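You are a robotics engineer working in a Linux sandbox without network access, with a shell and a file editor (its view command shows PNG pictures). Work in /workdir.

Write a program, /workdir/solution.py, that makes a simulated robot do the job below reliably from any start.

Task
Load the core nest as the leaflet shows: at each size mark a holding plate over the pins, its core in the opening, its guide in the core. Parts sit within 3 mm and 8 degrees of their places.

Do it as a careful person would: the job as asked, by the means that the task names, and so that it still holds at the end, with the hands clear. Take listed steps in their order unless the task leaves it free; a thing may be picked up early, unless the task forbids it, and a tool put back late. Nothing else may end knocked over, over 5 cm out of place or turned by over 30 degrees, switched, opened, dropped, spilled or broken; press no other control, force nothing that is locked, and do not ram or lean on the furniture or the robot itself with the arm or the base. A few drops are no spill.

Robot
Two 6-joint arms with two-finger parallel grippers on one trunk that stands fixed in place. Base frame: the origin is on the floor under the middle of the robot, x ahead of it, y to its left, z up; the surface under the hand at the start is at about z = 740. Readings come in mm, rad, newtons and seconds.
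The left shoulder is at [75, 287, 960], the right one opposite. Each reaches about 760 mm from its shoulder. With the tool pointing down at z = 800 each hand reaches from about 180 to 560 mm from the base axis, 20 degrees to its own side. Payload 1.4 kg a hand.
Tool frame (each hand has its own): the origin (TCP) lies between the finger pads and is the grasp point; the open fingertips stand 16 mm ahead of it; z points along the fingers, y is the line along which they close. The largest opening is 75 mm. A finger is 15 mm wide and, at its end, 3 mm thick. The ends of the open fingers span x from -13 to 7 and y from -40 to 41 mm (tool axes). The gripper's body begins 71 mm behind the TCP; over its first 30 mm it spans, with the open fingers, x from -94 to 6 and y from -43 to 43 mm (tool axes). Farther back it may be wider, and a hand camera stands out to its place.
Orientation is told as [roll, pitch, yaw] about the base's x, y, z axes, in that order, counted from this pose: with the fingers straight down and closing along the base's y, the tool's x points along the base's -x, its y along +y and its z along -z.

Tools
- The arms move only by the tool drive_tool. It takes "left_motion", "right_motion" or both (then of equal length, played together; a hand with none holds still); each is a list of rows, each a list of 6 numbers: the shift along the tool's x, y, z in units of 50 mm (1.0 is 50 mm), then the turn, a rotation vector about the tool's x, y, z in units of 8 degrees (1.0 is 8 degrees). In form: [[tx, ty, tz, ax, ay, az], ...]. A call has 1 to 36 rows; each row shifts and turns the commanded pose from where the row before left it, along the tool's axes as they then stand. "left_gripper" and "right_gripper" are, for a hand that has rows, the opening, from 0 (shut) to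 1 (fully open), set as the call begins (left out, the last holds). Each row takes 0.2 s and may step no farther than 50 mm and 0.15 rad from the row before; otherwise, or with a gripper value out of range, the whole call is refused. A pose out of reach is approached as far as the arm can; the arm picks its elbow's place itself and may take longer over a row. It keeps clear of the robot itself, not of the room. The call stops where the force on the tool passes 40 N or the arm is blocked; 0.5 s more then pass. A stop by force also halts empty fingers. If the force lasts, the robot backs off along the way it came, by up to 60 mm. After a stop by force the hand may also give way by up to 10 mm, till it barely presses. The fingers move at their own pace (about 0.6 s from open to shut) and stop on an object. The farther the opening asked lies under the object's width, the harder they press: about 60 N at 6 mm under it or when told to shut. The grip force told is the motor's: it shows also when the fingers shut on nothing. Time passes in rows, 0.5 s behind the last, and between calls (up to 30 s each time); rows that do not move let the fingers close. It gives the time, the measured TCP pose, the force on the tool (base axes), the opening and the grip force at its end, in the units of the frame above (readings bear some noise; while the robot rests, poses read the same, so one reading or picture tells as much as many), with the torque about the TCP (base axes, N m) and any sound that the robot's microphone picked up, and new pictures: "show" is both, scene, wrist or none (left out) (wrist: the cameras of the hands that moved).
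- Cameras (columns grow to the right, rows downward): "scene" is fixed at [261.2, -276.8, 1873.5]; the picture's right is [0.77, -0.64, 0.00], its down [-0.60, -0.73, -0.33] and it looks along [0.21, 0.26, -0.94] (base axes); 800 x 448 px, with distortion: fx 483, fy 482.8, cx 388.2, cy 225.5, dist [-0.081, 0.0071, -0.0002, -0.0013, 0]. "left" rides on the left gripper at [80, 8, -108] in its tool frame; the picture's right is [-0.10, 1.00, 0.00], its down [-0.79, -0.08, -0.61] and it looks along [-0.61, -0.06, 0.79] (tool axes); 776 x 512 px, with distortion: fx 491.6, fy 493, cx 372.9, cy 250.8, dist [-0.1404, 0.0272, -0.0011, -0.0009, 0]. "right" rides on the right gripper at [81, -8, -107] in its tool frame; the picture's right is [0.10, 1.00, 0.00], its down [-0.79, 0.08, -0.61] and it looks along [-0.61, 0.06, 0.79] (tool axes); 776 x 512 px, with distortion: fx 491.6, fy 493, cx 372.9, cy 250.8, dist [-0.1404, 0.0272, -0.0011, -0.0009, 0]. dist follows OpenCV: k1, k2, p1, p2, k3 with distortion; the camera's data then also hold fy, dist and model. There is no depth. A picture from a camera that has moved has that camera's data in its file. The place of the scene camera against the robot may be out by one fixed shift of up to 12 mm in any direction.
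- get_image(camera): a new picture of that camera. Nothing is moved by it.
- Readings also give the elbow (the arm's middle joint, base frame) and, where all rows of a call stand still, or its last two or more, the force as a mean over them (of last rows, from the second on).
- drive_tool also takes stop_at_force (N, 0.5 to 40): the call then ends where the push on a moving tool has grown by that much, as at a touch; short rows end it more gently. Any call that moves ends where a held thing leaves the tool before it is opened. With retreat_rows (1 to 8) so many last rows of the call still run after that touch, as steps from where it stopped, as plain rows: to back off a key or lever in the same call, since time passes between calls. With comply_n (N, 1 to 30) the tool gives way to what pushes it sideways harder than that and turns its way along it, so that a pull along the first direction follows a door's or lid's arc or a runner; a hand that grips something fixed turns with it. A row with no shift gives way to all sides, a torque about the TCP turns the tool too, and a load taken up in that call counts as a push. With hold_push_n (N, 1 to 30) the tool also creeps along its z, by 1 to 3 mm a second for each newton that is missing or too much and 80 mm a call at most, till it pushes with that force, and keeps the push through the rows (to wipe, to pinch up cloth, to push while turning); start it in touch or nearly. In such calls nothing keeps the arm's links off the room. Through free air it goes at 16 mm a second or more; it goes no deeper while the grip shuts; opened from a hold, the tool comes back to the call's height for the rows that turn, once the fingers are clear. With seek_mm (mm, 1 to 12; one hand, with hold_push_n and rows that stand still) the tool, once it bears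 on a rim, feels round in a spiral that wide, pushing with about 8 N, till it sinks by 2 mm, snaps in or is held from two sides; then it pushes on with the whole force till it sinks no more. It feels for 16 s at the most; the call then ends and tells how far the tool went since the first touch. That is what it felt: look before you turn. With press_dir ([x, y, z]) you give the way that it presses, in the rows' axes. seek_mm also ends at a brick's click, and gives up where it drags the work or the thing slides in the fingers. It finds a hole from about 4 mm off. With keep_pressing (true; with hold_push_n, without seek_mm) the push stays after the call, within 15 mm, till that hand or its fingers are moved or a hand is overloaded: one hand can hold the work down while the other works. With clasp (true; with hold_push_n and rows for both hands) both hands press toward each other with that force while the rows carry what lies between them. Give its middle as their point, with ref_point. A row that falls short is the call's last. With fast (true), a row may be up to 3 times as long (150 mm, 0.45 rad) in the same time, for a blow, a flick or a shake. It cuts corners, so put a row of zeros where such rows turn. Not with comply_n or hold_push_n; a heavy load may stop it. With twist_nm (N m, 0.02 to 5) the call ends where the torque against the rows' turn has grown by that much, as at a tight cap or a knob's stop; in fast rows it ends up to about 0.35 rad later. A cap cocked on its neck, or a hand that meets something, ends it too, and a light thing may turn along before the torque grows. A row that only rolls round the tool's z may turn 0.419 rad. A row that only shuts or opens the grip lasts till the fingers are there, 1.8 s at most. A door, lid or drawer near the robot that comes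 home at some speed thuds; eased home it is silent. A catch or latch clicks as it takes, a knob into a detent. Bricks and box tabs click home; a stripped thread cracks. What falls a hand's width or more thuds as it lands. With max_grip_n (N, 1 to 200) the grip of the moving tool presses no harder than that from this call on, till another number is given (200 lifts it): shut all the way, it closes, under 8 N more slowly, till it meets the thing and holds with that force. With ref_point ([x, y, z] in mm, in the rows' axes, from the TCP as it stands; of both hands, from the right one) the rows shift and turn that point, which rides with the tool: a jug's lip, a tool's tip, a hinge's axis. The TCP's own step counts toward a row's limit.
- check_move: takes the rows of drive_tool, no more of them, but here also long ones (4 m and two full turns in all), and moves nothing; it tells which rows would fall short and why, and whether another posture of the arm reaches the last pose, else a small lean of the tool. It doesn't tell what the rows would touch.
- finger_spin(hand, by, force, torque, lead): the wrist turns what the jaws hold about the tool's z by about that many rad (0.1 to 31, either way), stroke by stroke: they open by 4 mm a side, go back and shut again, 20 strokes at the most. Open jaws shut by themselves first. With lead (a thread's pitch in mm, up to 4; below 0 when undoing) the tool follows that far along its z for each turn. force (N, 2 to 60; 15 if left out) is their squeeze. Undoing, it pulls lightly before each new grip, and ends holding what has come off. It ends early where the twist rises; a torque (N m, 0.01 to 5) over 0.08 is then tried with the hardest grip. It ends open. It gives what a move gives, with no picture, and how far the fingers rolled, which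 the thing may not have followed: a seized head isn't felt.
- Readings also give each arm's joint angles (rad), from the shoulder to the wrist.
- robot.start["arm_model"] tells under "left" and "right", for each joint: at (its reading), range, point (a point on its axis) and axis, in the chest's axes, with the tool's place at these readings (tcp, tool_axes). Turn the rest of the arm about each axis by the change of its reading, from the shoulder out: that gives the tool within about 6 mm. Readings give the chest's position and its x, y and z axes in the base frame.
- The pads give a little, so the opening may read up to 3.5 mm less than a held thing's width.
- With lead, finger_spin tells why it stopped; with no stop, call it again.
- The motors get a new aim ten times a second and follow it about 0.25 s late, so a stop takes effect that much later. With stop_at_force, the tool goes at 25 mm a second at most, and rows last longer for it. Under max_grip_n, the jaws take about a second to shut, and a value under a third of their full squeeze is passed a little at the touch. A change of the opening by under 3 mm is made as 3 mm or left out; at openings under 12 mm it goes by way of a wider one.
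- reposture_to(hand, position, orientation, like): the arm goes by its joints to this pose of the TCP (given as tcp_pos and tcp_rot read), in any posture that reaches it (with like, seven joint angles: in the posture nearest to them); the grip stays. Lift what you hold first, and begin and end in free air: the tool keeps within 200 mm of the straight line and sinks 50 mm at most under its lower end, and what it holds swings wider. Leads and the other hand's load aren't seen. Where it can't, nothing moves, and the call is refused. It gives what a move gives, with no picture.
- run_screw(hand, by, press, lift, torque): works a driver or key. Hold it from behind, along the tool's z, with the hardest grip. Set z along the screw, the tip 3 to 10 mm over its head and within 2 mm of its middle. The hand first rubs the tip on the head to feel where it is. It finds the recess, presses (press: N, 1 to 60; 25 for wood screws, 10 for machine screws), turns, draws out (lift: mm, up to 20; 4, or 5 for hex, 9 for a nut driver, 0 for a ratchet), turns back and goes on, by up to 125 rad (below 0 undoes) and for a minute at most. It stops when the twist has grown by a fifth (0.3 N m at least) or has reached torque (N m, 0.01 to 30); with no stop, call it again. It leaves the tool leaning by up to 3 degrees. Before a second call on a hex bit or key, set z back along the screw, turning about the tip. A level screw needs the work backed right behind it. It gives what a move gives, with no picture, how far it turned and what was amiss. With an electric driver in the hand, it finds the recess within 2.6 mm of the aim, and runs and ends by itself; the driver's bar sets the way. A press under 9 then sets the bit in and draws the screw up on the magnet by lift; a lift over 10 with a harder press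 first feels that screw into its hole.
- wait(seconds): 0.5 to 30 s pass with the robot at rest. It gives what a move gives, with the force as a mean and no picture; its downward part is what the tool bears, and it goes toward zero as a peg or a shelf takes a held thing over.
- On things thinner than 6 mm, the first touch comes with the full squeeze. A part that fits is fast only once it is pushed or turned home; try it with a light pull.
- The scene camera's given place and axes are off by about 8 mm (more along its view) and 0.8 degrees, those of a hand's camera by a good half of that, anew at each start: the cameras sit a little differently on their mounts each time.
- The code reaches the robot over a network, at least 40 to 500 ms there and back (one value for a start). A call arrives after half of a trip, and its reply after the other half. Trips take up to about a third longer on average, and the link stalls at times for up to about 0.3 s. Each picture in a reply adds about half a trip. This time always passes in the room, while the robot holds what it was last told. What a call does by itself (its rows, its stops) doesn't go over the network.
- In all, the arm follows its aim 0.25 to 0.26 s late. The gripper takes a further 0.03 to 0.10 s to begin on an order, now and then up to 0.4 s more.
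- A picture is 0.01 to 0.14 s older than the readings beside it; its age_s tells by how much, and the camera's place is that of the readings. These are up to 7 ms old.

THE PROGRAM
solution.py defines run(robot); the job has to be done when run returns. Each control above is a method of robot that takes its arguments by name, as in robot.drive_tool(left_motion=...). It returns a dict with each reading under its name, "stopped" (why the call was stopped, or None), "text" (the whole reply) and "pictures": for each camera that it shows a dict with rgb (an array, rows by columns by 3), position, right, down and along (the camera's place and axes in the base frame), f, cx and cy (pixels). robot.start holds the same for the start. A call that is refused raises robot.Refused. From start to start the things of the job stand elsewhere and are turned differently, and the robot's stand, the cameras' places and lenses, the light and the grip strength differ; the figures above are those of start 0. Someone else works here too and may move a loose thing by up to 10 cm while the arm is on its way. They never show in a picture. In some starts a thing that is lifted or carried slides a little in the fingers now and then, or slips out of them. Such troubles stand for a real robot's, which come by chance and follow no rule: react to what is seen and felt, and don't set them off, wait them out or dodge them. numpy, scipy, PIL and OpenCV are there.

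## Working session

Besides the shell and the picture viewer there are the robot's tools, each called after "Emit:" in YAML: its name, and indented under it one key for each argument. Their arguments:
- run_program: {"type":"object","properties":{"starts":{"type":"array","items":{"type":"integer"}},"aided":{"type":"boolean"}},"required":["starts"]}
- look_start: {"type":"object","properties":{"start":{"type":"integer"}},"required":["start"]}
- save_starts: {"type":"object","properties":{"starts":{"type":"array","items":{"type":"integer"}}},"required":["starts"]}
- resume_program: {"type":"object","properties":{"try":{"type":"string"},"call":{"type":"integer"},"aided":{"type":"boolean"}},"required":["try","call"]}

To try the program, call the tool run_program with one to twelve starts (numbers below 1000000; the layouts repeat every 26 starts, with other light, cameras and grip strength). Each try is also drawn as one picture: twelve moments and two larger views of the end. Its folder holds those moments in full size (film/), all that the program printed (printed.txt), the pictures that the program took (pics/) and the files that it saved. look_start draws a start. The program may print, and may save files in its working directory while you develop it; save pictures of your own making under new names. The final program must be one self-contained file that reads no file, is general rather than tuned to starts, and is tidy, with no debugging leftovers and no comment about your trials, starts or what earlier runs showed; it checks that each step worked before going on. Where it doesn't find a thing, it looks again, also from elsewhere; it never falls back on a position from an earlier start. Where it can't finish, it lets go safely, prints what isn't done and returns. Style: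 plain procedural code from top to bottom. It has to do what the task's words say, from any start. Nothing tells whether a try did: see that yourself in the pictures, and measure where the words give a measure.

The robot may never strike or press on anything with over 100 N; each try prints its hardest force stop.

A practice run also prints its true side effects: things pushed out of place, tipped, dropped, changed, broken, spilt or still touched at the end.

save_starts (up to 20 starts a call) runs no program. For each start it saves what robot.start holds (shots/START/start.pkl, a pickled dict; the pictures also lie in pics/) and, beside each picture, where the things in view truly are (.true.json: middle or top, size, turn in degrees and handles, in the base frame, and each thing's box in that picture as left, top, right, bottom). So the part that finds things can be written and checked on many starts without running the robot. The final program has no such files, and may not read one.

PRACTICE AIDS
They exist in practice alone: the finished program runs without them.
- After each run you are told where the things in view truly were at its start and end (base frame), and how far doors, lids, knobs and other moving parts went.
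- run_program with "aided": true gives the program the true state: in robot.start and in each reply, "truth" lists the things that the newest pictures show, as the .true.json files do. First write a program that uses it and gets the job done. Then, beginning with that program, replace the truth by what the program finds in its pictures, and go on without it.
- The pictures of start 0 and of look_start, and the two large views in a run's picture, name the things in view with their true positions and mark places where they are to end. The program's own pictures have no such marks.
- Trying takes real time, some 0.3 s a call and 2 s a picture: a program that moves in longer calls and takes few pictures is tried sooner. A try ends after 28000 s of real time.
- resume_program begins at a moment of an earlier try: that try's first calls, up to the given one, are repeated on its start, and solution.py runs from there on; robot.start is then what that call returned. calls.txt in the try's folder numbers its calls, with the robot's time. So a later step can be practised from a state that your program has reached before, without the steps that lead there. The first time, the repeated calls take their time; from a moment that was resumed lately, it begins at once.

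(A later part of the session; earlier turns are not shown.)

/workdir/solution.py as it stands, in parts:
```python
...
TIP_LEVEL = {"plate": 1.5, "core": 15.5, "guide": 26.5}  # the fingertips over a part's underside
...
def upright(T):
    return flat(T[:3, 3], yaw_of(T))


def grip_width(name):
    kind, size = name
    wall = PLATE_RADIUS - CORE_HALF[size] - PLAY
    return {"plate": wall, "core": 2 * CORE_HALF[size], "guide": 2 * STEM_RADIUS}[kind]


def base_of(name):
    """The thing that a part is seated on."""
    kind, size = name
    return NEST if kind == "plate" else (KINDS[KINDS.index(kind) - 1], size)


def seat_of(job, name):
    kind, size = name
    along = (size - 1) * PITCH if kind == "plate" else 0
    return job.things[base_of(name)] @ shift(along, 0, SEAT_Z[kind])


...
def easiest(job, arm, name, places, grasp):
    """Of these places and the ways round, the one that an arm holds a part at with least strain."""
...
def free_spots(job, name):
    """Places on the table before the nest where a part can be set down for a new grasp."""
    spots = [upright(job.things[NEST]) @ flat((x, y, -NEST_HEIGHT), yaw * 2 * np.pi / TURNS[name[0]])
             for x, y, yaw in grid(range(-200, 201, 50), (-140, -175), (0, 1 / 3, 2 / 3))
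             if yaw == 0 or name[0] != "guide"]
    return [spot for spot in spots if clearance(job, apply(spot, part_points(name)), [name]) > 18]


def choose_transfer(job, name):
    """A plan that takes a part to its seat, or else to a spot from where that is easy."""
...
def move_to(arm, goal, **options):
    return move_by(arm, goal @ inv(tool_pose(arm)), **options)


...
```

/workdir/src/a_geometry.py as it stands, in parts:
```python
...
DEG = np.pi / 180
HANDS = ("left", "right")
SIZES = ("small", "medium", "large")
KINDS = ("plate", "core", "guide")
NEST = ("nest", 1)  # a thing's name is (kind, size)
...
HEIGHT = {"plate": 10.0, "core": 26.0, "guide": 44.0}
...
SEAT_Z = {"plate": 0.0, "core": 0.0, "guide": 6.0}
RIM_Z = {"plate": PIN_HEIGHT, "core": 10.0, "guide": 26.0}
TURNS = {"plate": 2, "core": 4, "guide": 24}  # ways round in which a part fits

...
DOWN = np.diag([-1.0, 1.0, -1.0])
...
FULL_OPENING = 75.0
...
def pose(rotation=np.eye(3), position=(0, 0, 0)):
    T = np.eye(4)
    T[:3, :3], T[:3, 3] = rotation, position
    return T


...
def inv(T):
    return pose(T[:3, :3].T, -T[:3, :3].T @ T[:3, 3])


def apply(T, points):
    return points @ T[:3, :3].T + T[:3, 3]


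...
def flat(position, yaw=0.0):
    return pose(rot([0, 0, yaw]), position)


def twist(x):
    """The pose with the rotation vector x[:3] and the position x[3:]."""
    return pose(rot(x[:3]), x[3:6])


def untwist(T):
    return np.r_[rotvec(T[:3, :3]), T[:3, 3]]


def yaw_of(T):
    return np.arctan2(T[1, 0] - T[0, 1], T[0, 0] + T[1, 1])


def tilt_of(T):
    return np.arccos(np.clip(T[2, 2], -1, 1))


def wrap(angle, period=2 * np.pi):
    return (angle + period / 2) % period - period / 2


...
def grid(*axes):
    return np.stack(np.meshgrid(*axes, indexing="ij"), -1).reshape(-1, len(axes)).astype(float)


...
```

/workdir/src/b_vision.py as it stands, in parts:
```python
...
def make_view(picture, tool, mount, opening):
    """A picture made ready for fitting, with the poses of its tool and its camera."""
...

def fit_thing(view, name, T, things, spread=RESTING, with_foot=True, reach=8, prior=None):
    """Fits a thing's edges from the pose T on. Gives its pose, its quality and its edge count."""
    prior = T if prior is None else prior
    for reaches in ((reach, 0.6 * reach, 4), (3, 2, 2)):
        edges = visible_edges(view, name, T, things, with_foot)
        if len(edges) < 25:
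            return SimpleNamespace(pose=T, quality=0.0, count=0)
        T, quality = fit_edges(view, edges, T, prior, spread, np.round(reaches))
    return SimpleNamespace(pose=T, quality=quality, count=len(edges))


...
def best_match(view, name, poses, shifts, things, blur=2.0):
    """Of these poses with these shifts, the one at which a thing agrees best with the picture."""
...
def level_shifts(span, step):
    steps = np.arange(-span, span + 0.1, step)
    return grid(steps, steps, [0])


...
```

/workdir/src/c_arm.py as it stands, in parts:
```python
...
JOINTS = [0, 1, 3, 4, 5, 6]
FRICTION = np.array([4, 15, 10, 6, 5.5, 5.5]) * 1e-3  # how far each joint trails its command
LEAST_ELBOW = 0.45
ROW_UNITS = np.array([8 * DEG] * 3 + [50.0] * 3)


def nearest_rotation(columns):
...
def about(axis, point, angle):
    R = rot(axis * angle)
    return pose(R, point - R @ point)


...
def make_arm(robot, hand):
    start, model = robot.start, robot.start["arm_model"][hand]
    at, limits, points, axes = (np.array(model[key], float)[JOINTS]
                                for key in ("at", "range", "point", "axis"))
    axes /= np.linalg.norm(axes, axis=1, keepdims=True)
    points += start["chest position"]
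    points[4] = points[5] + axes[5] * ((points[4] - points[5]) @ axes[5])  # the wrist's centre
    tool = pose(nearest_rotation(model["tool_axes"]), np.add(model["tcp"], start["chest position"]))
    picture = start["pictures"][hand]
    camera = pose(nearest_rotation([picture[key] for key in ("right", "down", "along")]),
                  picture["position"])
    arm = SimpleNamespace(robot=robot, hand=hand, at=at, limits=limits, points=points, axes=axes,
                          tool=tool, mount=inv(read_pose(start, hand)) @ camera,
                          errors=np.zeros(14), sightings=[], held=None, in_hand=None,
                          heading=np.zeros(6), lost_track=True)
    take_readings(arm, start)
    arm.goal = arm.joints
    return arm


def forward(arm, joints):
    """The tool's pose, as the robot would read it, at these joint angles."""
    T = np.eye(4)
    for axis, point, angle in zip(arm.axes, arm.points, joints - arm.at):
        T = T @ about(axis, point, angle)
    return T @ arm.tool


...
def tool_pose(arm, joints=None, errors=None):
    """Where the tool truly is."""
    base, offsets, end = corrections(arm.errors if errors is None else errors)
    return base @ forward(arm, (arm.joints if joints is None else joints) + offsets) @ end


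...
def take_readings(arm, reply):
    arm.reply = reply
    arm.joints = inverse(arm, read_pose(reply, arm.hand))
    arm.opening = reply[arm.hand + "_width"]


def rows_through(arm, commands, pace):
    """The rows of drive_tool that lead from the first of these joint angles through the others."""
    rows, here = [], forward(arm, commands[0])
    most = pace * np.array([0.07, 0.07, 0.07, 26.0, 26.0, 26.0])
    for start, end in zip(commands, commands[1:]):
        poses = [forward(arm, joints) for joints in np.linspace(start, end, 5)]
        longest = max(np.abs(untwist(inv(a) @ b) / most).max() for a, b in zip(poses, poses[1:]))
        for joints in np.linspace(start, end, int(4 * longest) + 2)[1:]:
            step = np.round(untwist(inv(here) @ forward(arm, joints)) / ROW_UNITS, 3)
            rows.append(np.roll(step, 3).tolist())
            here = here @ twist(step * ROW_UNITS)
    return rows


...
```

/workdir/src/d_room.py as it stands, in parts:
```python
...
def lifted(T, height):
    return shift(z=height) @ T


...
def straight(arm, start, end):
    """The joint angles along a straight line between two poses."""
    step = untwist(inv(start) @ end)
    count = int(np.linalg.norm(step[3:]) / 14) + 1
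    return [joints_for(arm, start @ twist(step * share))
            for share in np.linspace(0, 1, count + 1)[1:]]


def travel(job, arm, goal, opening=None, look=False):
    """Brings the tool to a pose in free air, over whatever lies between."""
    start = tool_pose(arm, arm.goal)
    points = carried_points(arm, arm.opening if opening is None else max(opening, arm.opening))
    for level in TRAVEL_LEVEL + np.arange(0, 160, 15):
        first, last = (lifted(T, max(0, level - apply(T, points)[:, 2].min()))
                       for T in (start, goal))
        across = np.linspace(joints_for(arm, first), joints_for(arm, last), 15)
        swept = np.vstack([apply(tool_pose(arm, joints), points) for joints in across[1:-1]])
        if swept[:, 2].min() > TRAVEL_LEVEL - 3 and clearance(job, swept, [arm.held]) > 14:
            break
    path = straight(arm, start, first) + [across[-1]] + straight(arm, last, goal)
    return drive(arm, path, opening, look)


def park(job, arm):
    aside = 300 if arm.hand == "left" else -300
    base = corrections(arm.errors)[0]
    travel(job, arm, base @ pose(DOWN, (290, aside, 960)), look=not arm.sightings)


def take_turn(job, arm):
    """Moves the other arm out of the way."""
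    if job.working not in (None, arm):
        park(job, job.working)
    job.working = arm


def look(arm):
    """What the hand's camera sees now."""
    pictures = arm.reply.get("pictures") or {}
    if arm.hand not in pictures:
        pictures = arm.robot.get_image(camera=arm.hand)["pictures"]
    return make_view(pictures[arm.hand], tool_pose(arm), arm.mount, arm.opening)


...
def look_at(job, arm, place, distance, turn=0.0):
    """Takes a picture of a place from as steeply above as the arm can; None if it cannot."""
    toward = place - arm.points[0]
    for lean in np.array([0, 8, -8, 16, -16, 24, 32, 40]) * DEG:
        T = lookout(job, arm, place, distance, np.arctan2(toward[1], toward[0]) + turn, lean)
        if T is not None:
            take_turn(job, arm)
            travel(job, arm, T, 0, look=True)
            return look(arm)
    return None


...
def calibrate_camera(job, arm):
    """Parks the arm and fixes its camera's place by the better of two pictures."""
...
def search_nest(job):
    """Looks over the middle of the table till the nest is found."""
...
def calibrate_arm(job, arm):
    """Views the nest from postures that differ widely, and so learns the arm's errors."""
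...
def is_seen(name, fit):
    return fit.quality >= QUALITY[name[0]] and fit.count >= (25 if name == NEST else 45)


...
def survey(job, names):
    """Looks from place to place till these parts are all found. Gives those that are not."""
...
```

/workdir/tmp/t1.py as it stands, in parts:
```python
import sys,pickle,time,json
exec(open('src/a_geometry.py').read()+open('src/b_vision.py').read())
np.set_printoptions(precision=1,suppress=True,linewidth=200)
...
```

View /workdir/tmp/a.png

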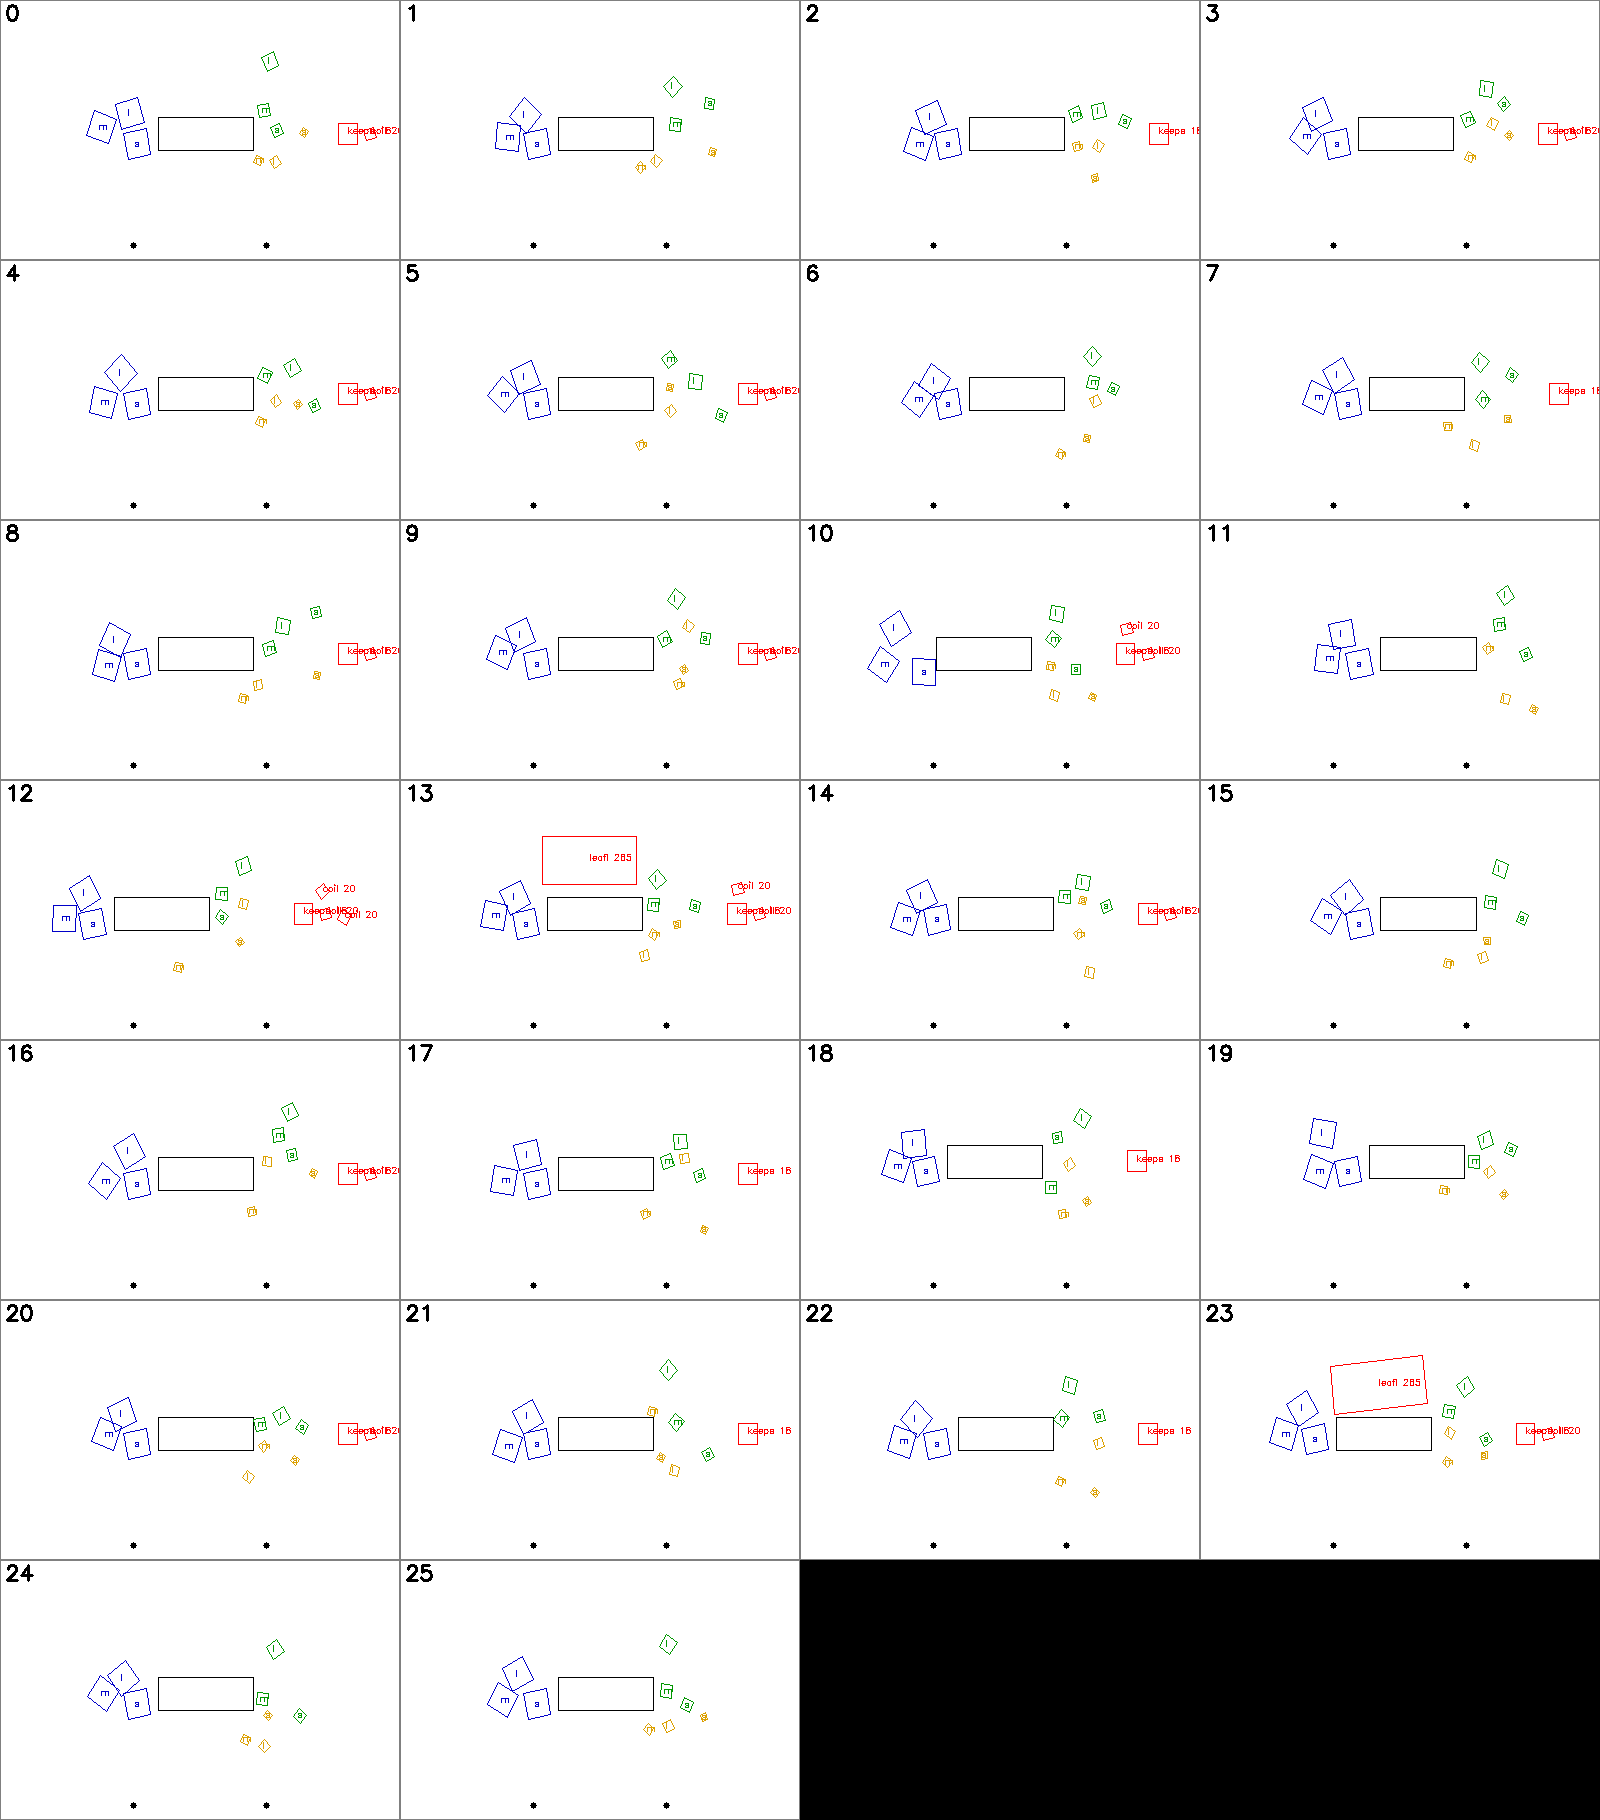

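```bash
cd /workdir; mkdir -p old; cp -r src old/src_ctx2; python3 - <<'EOF'
import re
p='src/c_arm.py'; s=open(p).read()
s=s.replace('''FRICTION = np.array([4, 15, 10, 6, 5.5, 5.5]) * 1e-3  # how far each joint trails its command
''','''FRICTION = np.array([3.5, 12, 7, 5.5, 5.5, 5.5]) * 1e-3  # how far each joint trails its command
STIFFNESS = np.array([80, 80, 80, 10, 10, 10]) * 1e3  # N mm / rad
''')
s=s.replace('''                          errors=np.zeros(14), sightings=[], held=None, in_hand=None,
                          heading=np.zeros(6), lost_track=True)
    take_readings(arm, start)
    arm.goal = arm.joints
''','''                          errors=np.zeros(14), sightings=[], held=None, in_hand=None)
    take_readings(arm, start)
    arm.command = arm.joints
''')
i=s.index('def rows_through')
s=s[:i]+'''def sag(arm, joints):
    """How far the weight of the held part pulls each joint from its command."""
    if not arm.held:
        return np.zeros(6)
    kind, size = arm.held
    heights = np.array([apply(forward(arm, joints + step), arm.in_hand[:3, 3])[2]
                        for step in np.eye(7, 6) * 1e-3])
    return WEIGHT[kind][size] * (heights[:6] - heights[6]) / 1e-3 / STIFFNESS


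def rows_through(arm, commands, pace):
    """The rows of drive_tool that lead through these joint angles and ease into the last."""
    most = pace * np.array([0.07, 0.07, 0.07, 26.0, 26.0, 26.0])
    steps = [commands[0]]
    for start, end in zip(commands, commands[1:]):
        poses = [forward(arm, joints) for joints in np.linspace(start, end, 5)]
        longest = max(np.abs(untwist(inv(a) @ b) / most).max() for a, b in zip(poses, poses[1:]))
        steps += list(np.linspace(start, end, int(4 * longest) + 2)[1:])
    steps[-1:] = [steps[-1] + share * (steps[-2] - steps[-1]) for share in (0.45, 0.15, 0)]
    rows, here = [], forward(arm, steps[0])
    for joints in steps[1:]:
        step = np.round(untwist(inv(here) @ forward(arm, joints)) / ROW_UNITS, 3)
        rows.append(np.roll(step, 3).tolist())
        here = here @ twist(step * ROW_UNITS)
    return rows


def play(arm, rows, opening=None, **options):
    """Sends rows to an arm. Tells whether they all ran."""
    if opening is not None:
        options[arm.hand + "_gripper"] = float(np.clip(opening / FULL_OPENING, 0, 1))
    for first in range(0, len(rows), 36):
        options[arm.hand + "_motion"] = rows[first:first + 36]
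        take_readings(arm, arm.robot.drive_tool(**options))
        if arm.reply["stopped"] or "hold_push_n" in options:
            arm.command = arm.joints
            return not arm.reply["stopped"]
    return True


def drive(arm, path, opening=None, pace=1.0):
    """Moves an arm through these joint angles, leading each joint by its friction and its load."""
    commands, here = [arm.command], arm.joints
    lead = np.clip(arm.command - sag(arm, here) - here, -3 * FRICTION, 3 * FRICTION)
    for joints in np.clip(path, arm.limits[:, 0] + 0.05, arm.limits[:, 1] - 0.05):
        heading = np.sign(joints - here) * (np.abs(joints - here) > 1e-3)
        known = heading * lead if len(path) == 1 else 0  # a short step keeps the lag that it finds
        lead = np.where(heading, heading * np.maximum(known, FRICTION), lead)
        if np.abs(here + lead + sag(arm, here) - commands[-1]).max() > 1e-3:
            commands.append(here + lead + sag(arm, here))
        commands.append(joints + lead + sag(arm, joints))
        here = joints
    arm.command = commands[-1]
    return play(arm, rows_through(arm, commands, pace), opening)


def relax(arm):
    """Takes all the push out of an arm."""
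    rows, arm.command = rows_through(arm, [arm.command, arm.joints], 0.5), arm.joints
    play(arm, rows)


def set_fingers(arm, opening):
    play(arm, STILL, opening)


def command_afresh(arm):
    """Tells the arm outright where to be, so that the rows that follow start from a known pose."""
    arm.command = arm.joints
    T = forward(arm, arm.command)
    turn = Rotation.from_matrix(T[:3, :3] @ DOWN).as_euler("xyz")
    take_readings(arm, arm.robot.reposture_to(hand=arm.hand, position=T[:3, 3].tolist(),
                                              orientation=turn.tolist(),
                                              like=arm.reply[arm.hand + "_joint angles"]))
'''
s=s.replace('''ROW_UNITS = np.array([8 * DEG] * 3 + [50.0] * 3)
''','''ROW_UNITS = np.array([8 * DEG] * 3 + [50.0] * 3)
STILL = [[0.0] * 6] * 3
''')
open(p,'w').write(s)

p='src/a_geometry.py'; s=open(p).read()
s=s.replace('''TURNS = {''','''WEIGHT = {"plate": (5.1, 4.5, 3.8), "core": (2.4, 3.3, 4.4), "guide": (0.2, 0.2, 0.3)}  # N
TURNS = {''')
open(p,'w').write(s)

p='src/b_vision.py'; s=open(p).read()
s=s.replace('''    prior = T if prior is None else prior
''','''    prior = T
    if name[0] == "guide":  # it is round, so its yaw stays as it is
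        spread = spread * (1, 1, 1e-3, 1, 1, 1)
''').replace("with_foot=True, reach=8, prior=None):","with_foot=True, reach=8):")
open(p,'w').write(s)

p='src/d_room.py'; s=open(p).read()
s=s.replace('''def travel(job, arm, goal, opening=None, look=False):
    """Brings the tool to a pose in free air, over whatever lies between."""
    start = tool_pose(arm, arm.goal)
''','''def move_to(arm, goal, within=np.inf, pace=0.4):
    """Moves the tool straight to a pose, and again till it is within this distance of it."""
    for _ in range(5):
        drive(arm, straight(arm, tool_pose(arm), goal), pace=pace)
        if np.linalg.norm(tool_pose(arm)[:3, 3] - goal[:3, 3]) < within:
            return True
    return False


def travel(job, arm, goal, opening=None):
    """Brings the tool to a pose in free air, over whatever lies between."""
    start = tool_pose(arm)
''').replace("return drive(arm, path, opening, look)","return drive(arm, path, opening)").replace("[arm.held]) > 14:","[arm.held]) > 18:")
s=s.replace(", look=not arm.sightings)",")").replace(", look=True)",")")
s=s.replace('''    pictures = arm.reply.get("pictures") or {}
    if arm.hand not in pictures:
        pictures = arm.robot.get_image(camera=arm.hand)["pictures"]
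    return make_view(pictures[arm.hand], tool_pose(arm), arm.mount, arm.opening)
''','''    picture = arm.robot.get_image(camera=arm.hand)["pictures"][arm.hand]
    return make_view(picture, tool_pose(arm), arm.mount, arm.opening)
''')
open(p,'w').write(s)
EOF
cat > src/f_skills.py <<'EOF'


# ---------------------------------------------------------------- seeing a part at close range

IN_HAND = np.array([3 * DEG, 3 * DEG, 4 * DEG, 3, 3, 3])  # how far a held part may have shifted


def refit(job, view, name, T, span):
    """Looks for a standing thing within this span of a pose. Gives its pose, or None."""
    others = {other: where for other, where in job.things.items() if other != name}
    start = best_match(view, name, [upright(T)], level_shifts(span, min(2, span / 4)), others)
    fit = fit_thing(view, name, start, others)
    return fit.pose if is_seen(name, fit) else None


def see(job, view, name, span):
    """Looks for a part near its known place. Notes where it is, or that it is not there."""
    T = refit(job, view, name, job.things.pop(name), span)
    if T is not None:
        job.things[name] = T
    return T is not None


def see_held(job, arm, view):
    """Measures how the held part sits in the fingers, also after it has slid in them."""
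    name, T = arm.held, view.tool @ arm.in_hand
    fit = fit_thing(view, name, T, {}, IN_HAND)
    if not is_seen(name, fit):
        swung = [about(view.tool[:3, 1], view.tool[:3, 3], angle) @ T
                 for angle in np.arange(-30, 31, 5) * DEG]
        slid = grid(np.arange(-14, 15, 1.5), [0], np.arange(-14, 15, 1.5)) @ view.tool[:3, :3].T
        fit = fit_thing(view, name, best_match(view, name, swung, slid, {}), {}, IN_HAND)
    if is_seen(name, fit):
        arm.in_hand = inv(view.tool) @ fit.pose
    job.things[name] = view.tool @ arm.in_hand
    return is_seen(name, fit)


def seat_on(job, name, base):
    """A part's seat when its base is at this pose, the way round that the part now is."""
    seat = base @ inv(job.things[base_of(name)]) @ seat_of(job, name)
    turn = yaw_of(inv(seat) @ job.things[name])
    if name[0] != "guide":
        turn -= wrap(turn, 2 * np.pi / TURNS[name[0]])
    return seat @ flat((0, 0, 0), turn)


def is_seated(job, view, name):
    """Whether a picture shows a part down on its seat. If so, the part is noted there."""
    base = job.things[base_of(name)]
    if not see(job, view, name, 6):
        return False
    seen = refit(job, view, base_of(name), base, 6)
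    gap = inv(seat_on(job, name, base if seen is None else seen)) @ job.things[name]
    slack = 5.0 if seen is None or name[0] == "plate" else 2.5
    seated = np.abs(gap[:3, 3]).max() < slack and tilt_of(gap) < 3.5 * DEG
    if seated:
        job.things[name] = seat_on(job, name, base)
    return seated


# ---------------------------------------------------------------- taking and placing

def is_holding(arm):
    return -4 < arm.opening - grip_width(arm.held) < 2


def release(job, arm):
    """Opens the fingers a little and draws them off upward."""
    name, arm.held = arm.held, None
    job.things[name] = tool_pose(arm) @ arm.in_hand
    relax(arm)
    set_fingers(arm, max(arm.opening, grip_width(name)) + 9)
    move_to(arm, lifted(tool_pose(arm), 45))
    command_afresh(arm)


def pick(job, name, plan):
    """Takes a part and lifts it. Tells whether it is in the hand."""
    arm, grasp, kind = plan.arm, plan.grasp, name[0]
    depth = HEIGHT[kind] - TIP_LEVEL[kind]
    take_turn(job, arm)
    job.things[name] = plan.start
    travel(job, arm, lifted(plan.start @ grasp, depth + 35), grip_width(name) + 14)
    if not see(job, look(arm), name, 14):
        return False
    move_to(arm, lifted(upright(job.things[name]) @ grasp, depth + 10), 4)
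    if not see(job, look(arm), name, 4):
        return False
    goal = upright(job.things[name]) @ grasp
    move_to(arm, lifted(goal, depth + 4), 3)
    move_to(arm, goal, 2.5)
    arm.held, arm.in_hand = name, inv(tool_pose(arm)) @ job.things[name]
    arm.in_hand[1, 3] = inv(grasp)[1, 3]
    set_fingers(arm, 0)
    if is_holding(arm):
        move_to(arm, lifted(tool_pose(arm), 25), 8)
    if is_holding(arm):
        see_held(job, arm, look(arm))
        return True
    release(job, arm)
    return False


def set_down(job, arm, place):
    """Puts the held part on the table."""
    name, goal = arm.held, place @ inv(arm.in_hand)
    travel(job, arm, lifted(goal, 20))
    if is_holding(arm):
        move_to(arm, lifted(goal, -6), pace=0.25)
    release(job, arm)
    see(job, look(arm), name, 10)


def sight_seat(job, arm, base, span):
    """Sees the held part and its base in one picture. Gives the base's pose and the seat."""
    view = look(arm)
    see_held(job, arm, view)
    seen = refit(job, view, base_of(arm.held), base, span)
    base = base if seen is None else seen
    return base, seat_on(job, arm.held, base)


def held_from(arm, seat):
    """Where the held part is, counted from its seat."""
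    return (inv(seat) @ tool_pose(arm) @ arm.in_hand)[:3, 3]


def lower_onto(arm, seat, rim):
    """Lines the held part up over the rim in small steps, then lowers it all the way."""
    goal = seat @ inv(arm.in_hand)
    for _ in range(4):
        for height in (9, 5.5, 2):
            move_to(arm, lifted(goal, rim + height))
        if np.hypot(*held_from(arm, seat)[:2]) < 1.0:
            break
    move_to(arm, lifted(goal, -6), pace=0.2)


def feel_way_in(arm):
    down = -tool_pose(arm)[2, :3]
    play(arm, STILL, hold_push_n=10, seek_mm=4, press_dir=down.tolist())


def insert(job, arm, end):
    """Steers the held part onto its seat and lets go. Tells whether it got there."""
    name = arm.held
    rim = RIM_Z[name[0]] - SEAT_Z[name[0]]
    travel(job, arm, lifted(end @ inv(arm.in_hand), rim + 25))
    base = job.things[base_of(name)]
    for _ in range(3):
        if not is_holding(arm):
            break
        base, seat = sight_seat(job, arm, base, 10)
        move_to(arm, lifted(seat @ inv(arm.in_hand), rim + 11), 3)
        base, seat = sight_seat(job, arm, base, 4)
        lower_onto(arm, seat, rim)
        base, seat = sight_seat(job, arm, base, 4)
        if held_from(arm, seat)[2] > 3 and is_holding(arm):
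            feel_way_in(arm)
            base, seat = sight_seat(job, arm, base, 4)
        if held_from(arm, seat)[2] <= 3:
            release(job, arm)
            return is_seated(job, look(arm), name)
        move_to(arm, lifted(tool_pose(arm), 25))
    return False
EOF
cat > src/g_job.py <<'EOF'


# ---------------------------------------------------------------- the job

PARTS = [(kind, size) for kind in KINDS for size in range(3)]


def get_ready(job):
    """Finds the nest, calibrates both arms by it and looks for the parts."""
    for arm in job.arms:
        calibrate_camera(job, arm)
    if not (search_nest(job) and all(calibrate_arm(job, arm) for arm in job.arms)):
        return False
    survey(job, PARTS[3:])
    survey(job, PARTS[:3])
    return True


def put_aside(job, arm):
    """Sets down what the hand still holds."""
    name = arm.held
    if is_holding(arm):
        spot = easiest(job, arm, name, free_spots(job, name), inv(arm.in_hand))[1]
        if spot is not None:
            return set_down(job, arm, spot)
    release(job, arm)
    del job.things[name]


def load(job, name):
    """Brings one part to its seat, by as many steps as it takes. Tells whether it is there."""
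    for _ in range(10):
        if name not in job.things and survey(job, [name]):
            return False
        plan = choose_transfer(job, name)
        if plan is None:
            return False
        if pick(job, name, plan):
            if not plan.seating:
                set_down(job, plan.arm, plan.end)
            elif insert(job, plan.arm, plan.end):
                return True
            elif plan.arm.held:
                put_aside(job, plan.arm)
    return False


def work(job):
    if not get_ready(job):
        return
    for name in PARTS:
        if (base_of(name) == NEST or base_of(name) in job.seated) and load(job, name):
            job.seated.append(name)


def run(robot):
    job = SimpleNamespace(arms=[make_arm(robot, hand) for hand in HANDS], things={}, seated=[],
                          working=None)
    work(job)
    if job.working:
        park(job, job.working)
    for kind, size in PARTS:
        if (kind, size) not in job.seated:
            print(f"Not done: the {SIZES[size]} {kind} is not seated.")
EOF
cat > dev/debug.py <<'EOF'


# ================================================================ development only
import pickle, time, traceback
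np.set_printoptions(precision=1, suppress=True, linewidth=200)
LOG = []; STATE = SimpleNamespace(call=0, t=0.0, view=0, quiet=0, job=None)
def say(*a): print('[%d %.0fs]' % (STATE.call, STATE.t), *a, flush=True)
def fmt(T): return None if T is None else '%s yaw %.1f tilt %.1f' % (T[:3, 3], yaw_of(T) / DEG, tilt_of(T) / DEG)
def lastq(name):
    f = [l for l in LOG[-40:] if l[0] == 'fit' and l[2] == name]
    return 'q %.2f/%d' % f[-1][-2:] if f else 'q -'
class Spy:
    def __init__(self, robot): self.robot = robot; self.start = robot.start; self.Refused = robot.Refused
    def __getattr__(self, name):
        def call(**kw):
            r = getattr(self.robot, name)(**kw)
            STATE.call += 1; STATE.t = r.get('time', STATE.t)
            for p in (r.get('pictures') or {}).values(): p['call'] = STATE.call
            LOG.append(('call', STATE.call, name, dict(kw), {k: v for k, v in r.items() if k != 'pictures'}))
            extra = [l for l in r['text'].split('\n') if l and not l.startswith(('left', 'right', 'chest', 'time'))]
            if name != 'get_image' and (extra or r.get('stopped')): say('NOTE', name, extra)
            return r
        return call
def hook(name):
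    def deco(f):
        orig = globals()[name]; globals()[name] = lambda *a, **k: f(orig, *a, **k)
    return deco
@hook('make_view')
def _(orig, picture, tool, mount, opening):
    v = orig(picture, tool, mount, opening); STATE.view += 1; v.id = STATE.view
    LOG.append(('view', v.id, picture.get('call', 0), 'left' if mount[1, 3] > 0 else 'right', {k: x for k, x in picture.items() if k != 'rgb'}, tool, mount, opening))
    return v
@hook('fit_thing')
def _(orig, view, name, T, things, *a, **k):
    f = orig(view, name, T, things, *a, **k)
    LOG.append(('fit', view.id, name, T, dict(things), a, k, f.pose, f.quality, f.count))
    return f
@hook('drive')
def _(orig, arm, path, *a, **k):
    q0 = arm.joints; r = orig(arm, path, *a, **k)
    LOG.append(('drive', STATE.call, arm.hand, q0, np.array(path), arm.joints, arm.command, sag(arm, arm.joints), arm.held, tool_pose(arm)[:3, 3] - tool_pose(arm, path[-1])[:3, 3]))
    return r
@hook('find_fingers')
def _(orig, arm, picture):
    m, q = orig(arm, picture); say('fingers', arm.hand, m[:3, 3], '%.2f' % q); return m, q
@hook('calibrate_arm')
def _(orig, job, arm):
    STATE.job = job; r = orig(job, arm); e = arm.errors
    gaps = np.array([untwist(inv(job.things[NEST]) @ tool_pose(arm, j) @ n) for j, n in arm.sightings])
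    say('calibrated', arm.hand, len(gaps), 'rms', np.sqrt((gaps[:, 3:] ** 2).mean(0)), 'errors', e[:3], e[3:11] / DEG, e[11:], 'nest', job.things[NEST][:2, 3]); return r
@hook('spot_parts')
def _(orig, job, view, names):
    found = orig(job, view, names)
    for n in found:
        q = [l for l in LOG if l[0] == 'fit' and l[7] is job.things[n]]
        say('spotted', n, fmt(job.things[n]), 'q %.2f/%d' % q[-1][-2:] if q else '')
    return found
@hook('survey')
def _(orig, job, names):
    r = orig(job, names)
    if r: say('SURVEY MISSED', r)
    return r
@hook('choose_transfer')
def _(orig, job, name):
    p = orig(job, name); say('PLAN', name, p and (p.arm.hand, round(p.lean / DEG), p.seating)); return p
@hook('see')
def _(orig, job, view, name, span):
    r = orig(job, view, name, span)
    if not r: say('NOT SEEN', name, span, lastq(name))
    return r
@hook('see_held')
def _(orig, job, arm, view):
    before = arm.in_hand; r = orig(job, arm, view); d = untwist(arm.in_hand @ inv(before)); d[3:] = arm.in_hand[:3, 3] - before[:3, 3]
    if not r: say('HELD NOT SEEN', lastq(arm.held))
    elif np.abs(d[3:]).max() > 2.5 or np.abs(d[:3]).max() > 3 * DEG: say('HELD SHIFTED', d[3:], d[:3] / DEG, lastq(arm.held))
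    return r
@hook('pick')
def _(orig, job, name, plan):
    r = orig(job, name, plan)
    if r: d = untwist(plan.grasp @ plan.arm.in_hand); say('  picked', plan.arm.opening, d[3:], d[:3] / DEG, lastq(name))
    else: say('PICK FAILED', plan.arm.opening)
    return r
@hook('sight_seat')
def _(orig, job, arm, base, span):
    base, seat = orig(job, arm, base, span); name = arm.held
    d = untwist(inv(seat) @ job.things[name]); R = seat[:3, :3]
    say('  off', R @ d[3:], R @ d[:3] / DEG, lastq(name), lastq(base_of(name)), 'base', base[:3, 3] - job.things[base_of(name)][:3, 3], 'F', arm.reply[arm.hand + '_wrist_force'])
    return base, seat
@hook('lower_onto')
def _(orig, arm, seat, rim):
    n = len(LOG); orig(arm, seat, rim)
    say('  steps', *[l[-1] for l in LOG[n:] if l[0] == 'drive'])
@hook('is_seated')
def _(orig, job, view, name):
    r = orig(job, view, name); F = {l[2]: l for l in LOG if l[0] == 'fit' and l[1] == view.id}
    d = ''
    if base_of(name) in F and name in F:
        g = inv(F[base_of(name)][7] @ inv(job.things[base_of(name)]) @ seat_of(job, name)) @ F[name][7]; d = '%s tilt %.1f' % (g[:3, 3], tilt_of(g) / DEG)
    say('SEATED' if r else 'NOT SEATED', name, d, lastq(name), lastq(base_of(name))); return r
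@hook('run')
def _(orig, robot):
    try: orig(Spy(robot))
    except Exception: traceback.print_exc(file=__import__('sys').stdout)
    say('END cpu %.0f' % time.process_time())
    pickle.dump(LOG, open('log.pkl', 'wb'))
EOF
cat > build.sh <<'EOF'
#!/bin/sh
cd /workdir; cat src/*.py dev/debug.py "$@" > solution.py; python3 -m py_compile solution.py
EOF
chmod +x build.sh; ./build.sh; python3 -m pyflakes solution.py 2>&1 | head
```

```text
python3.13: No module named pyflakes
```

Emit:
run_program:
  starts: [7,4]

```text
start 7: the program ran to its end; ended at 899 s after 470 calls; force stops 0; side effects: none; picture: runs/012_start7/film.png
truly, at the start (base frame, mm): small bore holding plate middle [464.0, 233.0, 773.0], turned -78.0 degrees; small square core middle [579.0, -503.0, 753.0], turned -126.0 degrees; small bore guide middle [404.0, -485.0, 762.0], turned 3.0 degrees; medium bore holding plate middle [490.0, 371.0, 773.0], turned -114.0 degrees; medium square core middle [482.0, -373.0, 753.0], turned 48.0 degrees; medium bore guide middle [374.0, -214.0, 762.0], turned -88.0 degrees; large bore holding plate middle [579.0, 278.0, 773.0], turned -59.0 degrees; large square core middle [631.0, -362.0, 753.0], turned 138.0 degrees; large bore guide middle [298.0, -335.0, 762.0], turned -15.0 degrees
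truly, at the end (base frame, mm): small bore holding plate middle [502.0, 49.0, 787.0], turned -90.0 degrees; small square core middle [503.0, 49.0, 795.0], turned 0.0 degrees; small bore guide middle [502.0, 49.0, 810.0], turned 107.0 degrees; medium bore holding plate middle [502.0, -75.0, 787.0], turned 90.0 degrees; medium square core middle [502.0, -74.0, 795.0], turned -90.0 degrees; medium bore guide middle [502.0, -74.0, 810.0], turned -179.0 degrees; large bore holding plate middle [502.0, -200.0, 787.0], turned -90.0 degrees; large square core middle [502.0, -201.0, 795.0], turned 0.0 degrees; large bore guide middle [502.0, -200.0, 810.0], turned -77.0 degrees
] q 0.80/118 q 0.73/93 base [-0.6 -1.8  2.3] F [2.1, 1.0, -0.2]
[340 657s] SEATED ('core', 2) [-0.6  0.   0.1] tilt 0.0 q 0.99/116 q 0.76/98
[340 657s] PLAN ('guide', 0) ('right', 0, False)
[349 677s]   picked 14.6 [ 1.4 -0.2 -0.9] [-1.8 -1.6 -0.1] q 0.66/58
[356 692s] PLAN ('guide', 0) ('left', 0, True)
[370 717s] HELD SHIFTED [-0.9  0.   3. ] [-0.7  1.8 -0. ] q 0.79/53
[370 717s]   picked 14.6 [ 2.4  0.  -1.4] [0.7 0.4 0.1] q 0.79/53
[372 722s]   off [ 0.3  0.3 36.4] [-0.1  0.6  0. ] q 0.83/54 q 0.98/86 base [-1.4  2.   1.4] F [0.0, -1.1, -1.3]
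[374 724s]   off [ 2.1  1.2 32.8] [-0.2  0.1  0. ] q 0.83/54 q 0.98/85 base [-2.7 -0.5  1.7] F [4.7, -1.5, -0.3]
[381 736s]   steps [0.9 0.4 1.3] [ 0.7 -0.6  2.6] [-2.5  0.5 -6.2] [ 0.7  0.9 -2.1] [ 0.4  0.5 -0.1] [ 0.2 -0.7 -1.5] [ 0.5  2.1 -0.7]
[382 736s] HELD NOT SEEN q 0.69/42
[382 736s]   off [ 0.2  3.2 -5.1] [0.4 0.4 0. ] q 0.69/42 q 0.82/67 base [-2.8 -1.4  0.2] F [0.5, 0.1, 2.6]
[387 743s] NOT SEEN ('guide', 0) 6 q 0.00/0
[387 743s] NOT SEATED ('guide', 0)  q 0.00/0 q 0.82/67
[419 811s] SURVEY MISSED [('guide', 0)]
[419 811s] PLAN ('guide', 1) ('right', 0, True)
[429 828s]   picked 14.6 [ 0.9 -0.2  2.6] [-0.5 -0.2  0.2] q 0.68/60
[431 835s]   off [ 0.6 -1.6 40.7] [ 0.4 -1.5 -0. ] q 0.68/60 q 0.99/84 base [-1.4  1.2  2.7] F [-3.3, -1.7, -0.7]
[433 837s]   off [-1.   0.9 30.9] [-0.1 -0.4 -0. ] q 0.73/59 q 0.99/74 base [-1.5  1.3  2.5] F [-5.8, -2.5, -1.3]
[440 849s]   steps [-1.4 -0.9 -2.4] [-0.7 -0.2 -0.8] [-2.3  0.3 -3.2] [ 0.2 -0.9 -0.2] [-1.7  0.2 -1.6] [ 0.2 -0.8 -1.4] [ 0.1 -1.   5.1]
[441 849s] HELD SHIFTED [-0.6 -0.2 -1.6] [ 1.  -3.4  0.1] q 0.53/57
[441 849s]   off [ 0.1 -1.5  1.1] [-3.3 -0.1  0. ] q 0.53/57 q 0.95/62 base [-1.1  1.2  2.2] F [4.3, 1.6, 5.4]
[446 856s] SEATED ('guide', 1) [-0.3 -0.   0.4] tilt 0.5 q 0.90/58 q 0.99/78
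[446 856s] PLAN ('guide', 2) ('right', 0, True)
[455 871s]   picked 14.6 [0.8 0.3 1.1] [ 0.7 -2.1 -0.2] q 0.74/57
[457 877s]   off [ 1.7 -2.  41.5] [ 0.8 -0.2 -0. ] q 0.74/57 q 0.98/81 base [-1.8  1.8  1.8] F [-2.6, -1.2, -0.7]
[459 879s]   off [-0.5 -0.3 30. ] [ 0.3 -0.1 -0. ] q 0.70/57 q 0.99/74 base [-1.4  1.5  1.7] F [0.8, -0.2, 0.3]
[463 887s]   steps [-1.2  1.  -2.5] [-1.5 -1.  -1.3] [-0.1  0.9  1.3] [ 0.1 -0.7  4.8]
[464 887s]   off [ 0.2 -0.5  0.1] [-1.8  0.1  0. ] q 0.53/58 q 0.96/68 base [-1.3  1.4  1.8] F [2.0, 0.0, 4.1]
[469 894s] SEATED ('guide', 2) [ 0.5  0.1 -0.1] tilt 0.5 q 0.84/64 q 1.00/86
Not done: the small guide is not seated.
[470 899s] END cpu 34

start 4: the program ran to its end; ended at 663 s after 356 calls; force stops 0; side effects: none; picture: runs/012_start4/film.png
truly, at the start (base frame, mm): small bore holding plate middle [464.0, 283.0, 773.0], turned -78.0 degrees; small square core middle [457.0, -515.0, 753.0], turned -63.0 degrees; small bore guide middle [463.0, -441.0, 762.0], turned -138.0 degrees; medium bore holding plate middle [469.0, 435.0, 773.0], turned -104.0 degrees; medium square core middle [578.0, -291.0, 753.0], turned -116.0 degrees; medium bore guide middle [393.0, -273.0, 762.0], turned -115.0 degrees; large bore holding plate middle [587.0, 355.0, 773.0], turned -47.0 degrees; large square core middle [608.0, -416.0, 753.0], turned -60.0 degrees; large bore guide middle [475.0, -342.0, 762.0], turned -53.0 degrees; coil keeper middle [505.0, -665.0, 749.0], turned -90.0 degrees; blue coil middle [505.0, -765.0, 750.0], turned 16.0 degrees
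truly, at the end (base frame, mm): small bore holding plate middle [502.0, 99.0, 787.0], turned -90.0 degrees; small square core middle [502.0, 100.0, 795.0], turned 180.0 degrees; small bore guide middle [502.0, 100.0, 810.0], turned -89.0 degrees; medium bore holding plate middle [502.0, -25.0, 787.0], turned -90.0 degrees; medium square core middle [503.0, -26.0, 795.0], turned -90.0 degrees; medium bore guide middle [503.0, -26.0, 810.0], turned -84.0 degrees; large bore holding plate middle [502.0, -150.0, 787.0], turned -90.0 degrees; large square core middle [502.0, -149.0, 795.0], turned 0.0 degrees; large bore guide middle [503.0, -149.0, 810.0], turned -125.0 degrees
1.9] [1.5 1.2 0.3] [-0.5 -0.5 -0.6] [0.2 0.1 5.8]
[248 471s]   off [0.4 0.2 0.5] [ 0.1 -0.3 -0. ] q 0.83/116 q 0.76/103 base [-1.3  0.6  1.3] F [-2.5, -1.4, -0.9]
[253 478s] SEATED ('core', 2) [ 0.1 -0.4  0.4] tilt 0.2 q 0.98/117 q 0.79/107
[253 478s] PLAN ('guide', 0) ('right', 0, False)
[263 496s]   picked 14.5 [1.  0.4 0.2] [-0.7 -0.3  0.3] q 0.71/59
[270 511s] PLAN ('guide', 0) ('left', 0, True)
[282 537s]   picked 14.5 [-1.8  0.   1.5] [-0.6 -1.4 -0.1] q 0.53/59
[284 542s] HELD SHIFTED [-1.8 -0.3  4.1] [-0.5  2.   0. ] q 0.72/60
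[284 542s]   off [-2.2 -0.7 36.5] [ 1.9 -1.4 -0. ] q 0.72/60 q 0.96/84 base [-0.6  1.9  1.7] F [3.9, -2.9, 0.0]
[288 547s]   off [ 1.4  1.5 33.4] [-0.6 -1.5  0. ] q 0.65/60 q 0.88/89 base [-1.7  0.2  1.1] F [-1.1, 0.3, -1.5]
[292 555s]   steps [-0.5 -0.3  1.1] [-1.8  0.6 -4. ] [ 0.7 -0.7 -2.2] [-1.8  0.1  2.6]
[293 555s] HELD NOT SEEN q 0.49/55
[293 555s]   off [-1.6 -1.4 -2.6] [-0.5  0.9 -0. ] q 0.49/55 q 0.84/68 base [-1.9  1.7  0.3] F [-4.7, 2.0, 1.6]
[298 562s] SEATED ('guide', 0) [ 0.8 -0.6  0.3] tilt 1.1 q 0.77/56 q 0.87/83
[298 562s] PLAN ('guide', 1) ('right', 16, True)
[308 582s]   picked 14.5 [ 2.7 -0.1  0.9] [-1.3 -3.2  0.2] q 0.62/69
[310 587s]   off [-2.5 -0.7 34.9] [-0.8  2.5  0. ] q 0.73/70 q 1.00/82 base [ 0.4 -0.6  3.1] F [3.2, 2.0, 0.4]
[313 591s]   off [ 1.9  0.7 32.3] [0.3 0.  0. ] q 0.69/70 q 0.99/83 base [-0.1 -0.8  3.4] F [6.9, 3.6, 0.8]
[326 612s]   steps [-0.6 -0.2  0.7] [0.6 0.8 2.5] [-0.6 -1.5 -3.3] [0.3 0.3 3.8] [ 0.7 -1.  -1.1] [1.1 1.4 1. ] [ 0.4 -0.1 -2.1] [-0.8 -0.2 -2.2] [-0.6 -1.1 -0.8] [ 3.2 -0.3  9.1] [-0.7  1.5 -1. ] [-0.8 -2.2 -2.9] [0.3 0.8 3.3]
[327 612s] HELD NOT SEEN q 0.41/59
[327 612s]   off [ 1.5  1.1 -0.8] [-0.  -0.4 -0. ] q 0.41/59 q 1.00/63 base [-1.2 -1.3  1.5] F [-0.1, 0.4, 3.3]
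[332 619s] SEATED ('guide', 1) [ 0.6  0.3 -1.1] tilt 0.2 q 0.96/57 q 0.97/80
[332 619s] PLAN ('guide', 2) ('right', 0, True)
[341 634s]   picked 14.5 [ 1.2 -0.   0.2] [-1.4 -1.   0. ] q 0.72/58
[343 640s]   off [ 5.4 -2.5 42.7] [-0.2 -0.8  0. ] q 0.78/58 q 1.00/80 base [-7.2  2.7  1. ] F [-2.8, -0.4, -0.6]
[345 642s]   off [-0.4 -0.1 28.5] [ 0.7 -0.5  0. ] q 0.72/58 q 0.96/76 base [-7.2  3.1  0.5] F [0.4, -0.6, 0.1]
[349 650s]   steps [-0.2 -0.2 -0.7] [3.1 0.7 0.5] [-0.5  0.5 -1.9] [ 0.1 -0.4  4.8]
[350 650s]   off [-0.  -0.5 -0.1] [-1.  1.  0.] q 0.64/58 q 0.97/70 base [-7.5  3.4  0.2] F [2.9, -0.4, 5.2]
[355 657s] SEATED ('guide', 2) [ 0.2 -0.2 -0.6] tilt 0.6 q 0.83/66 q 1.00/86
[356 663s] END cpu 22
```

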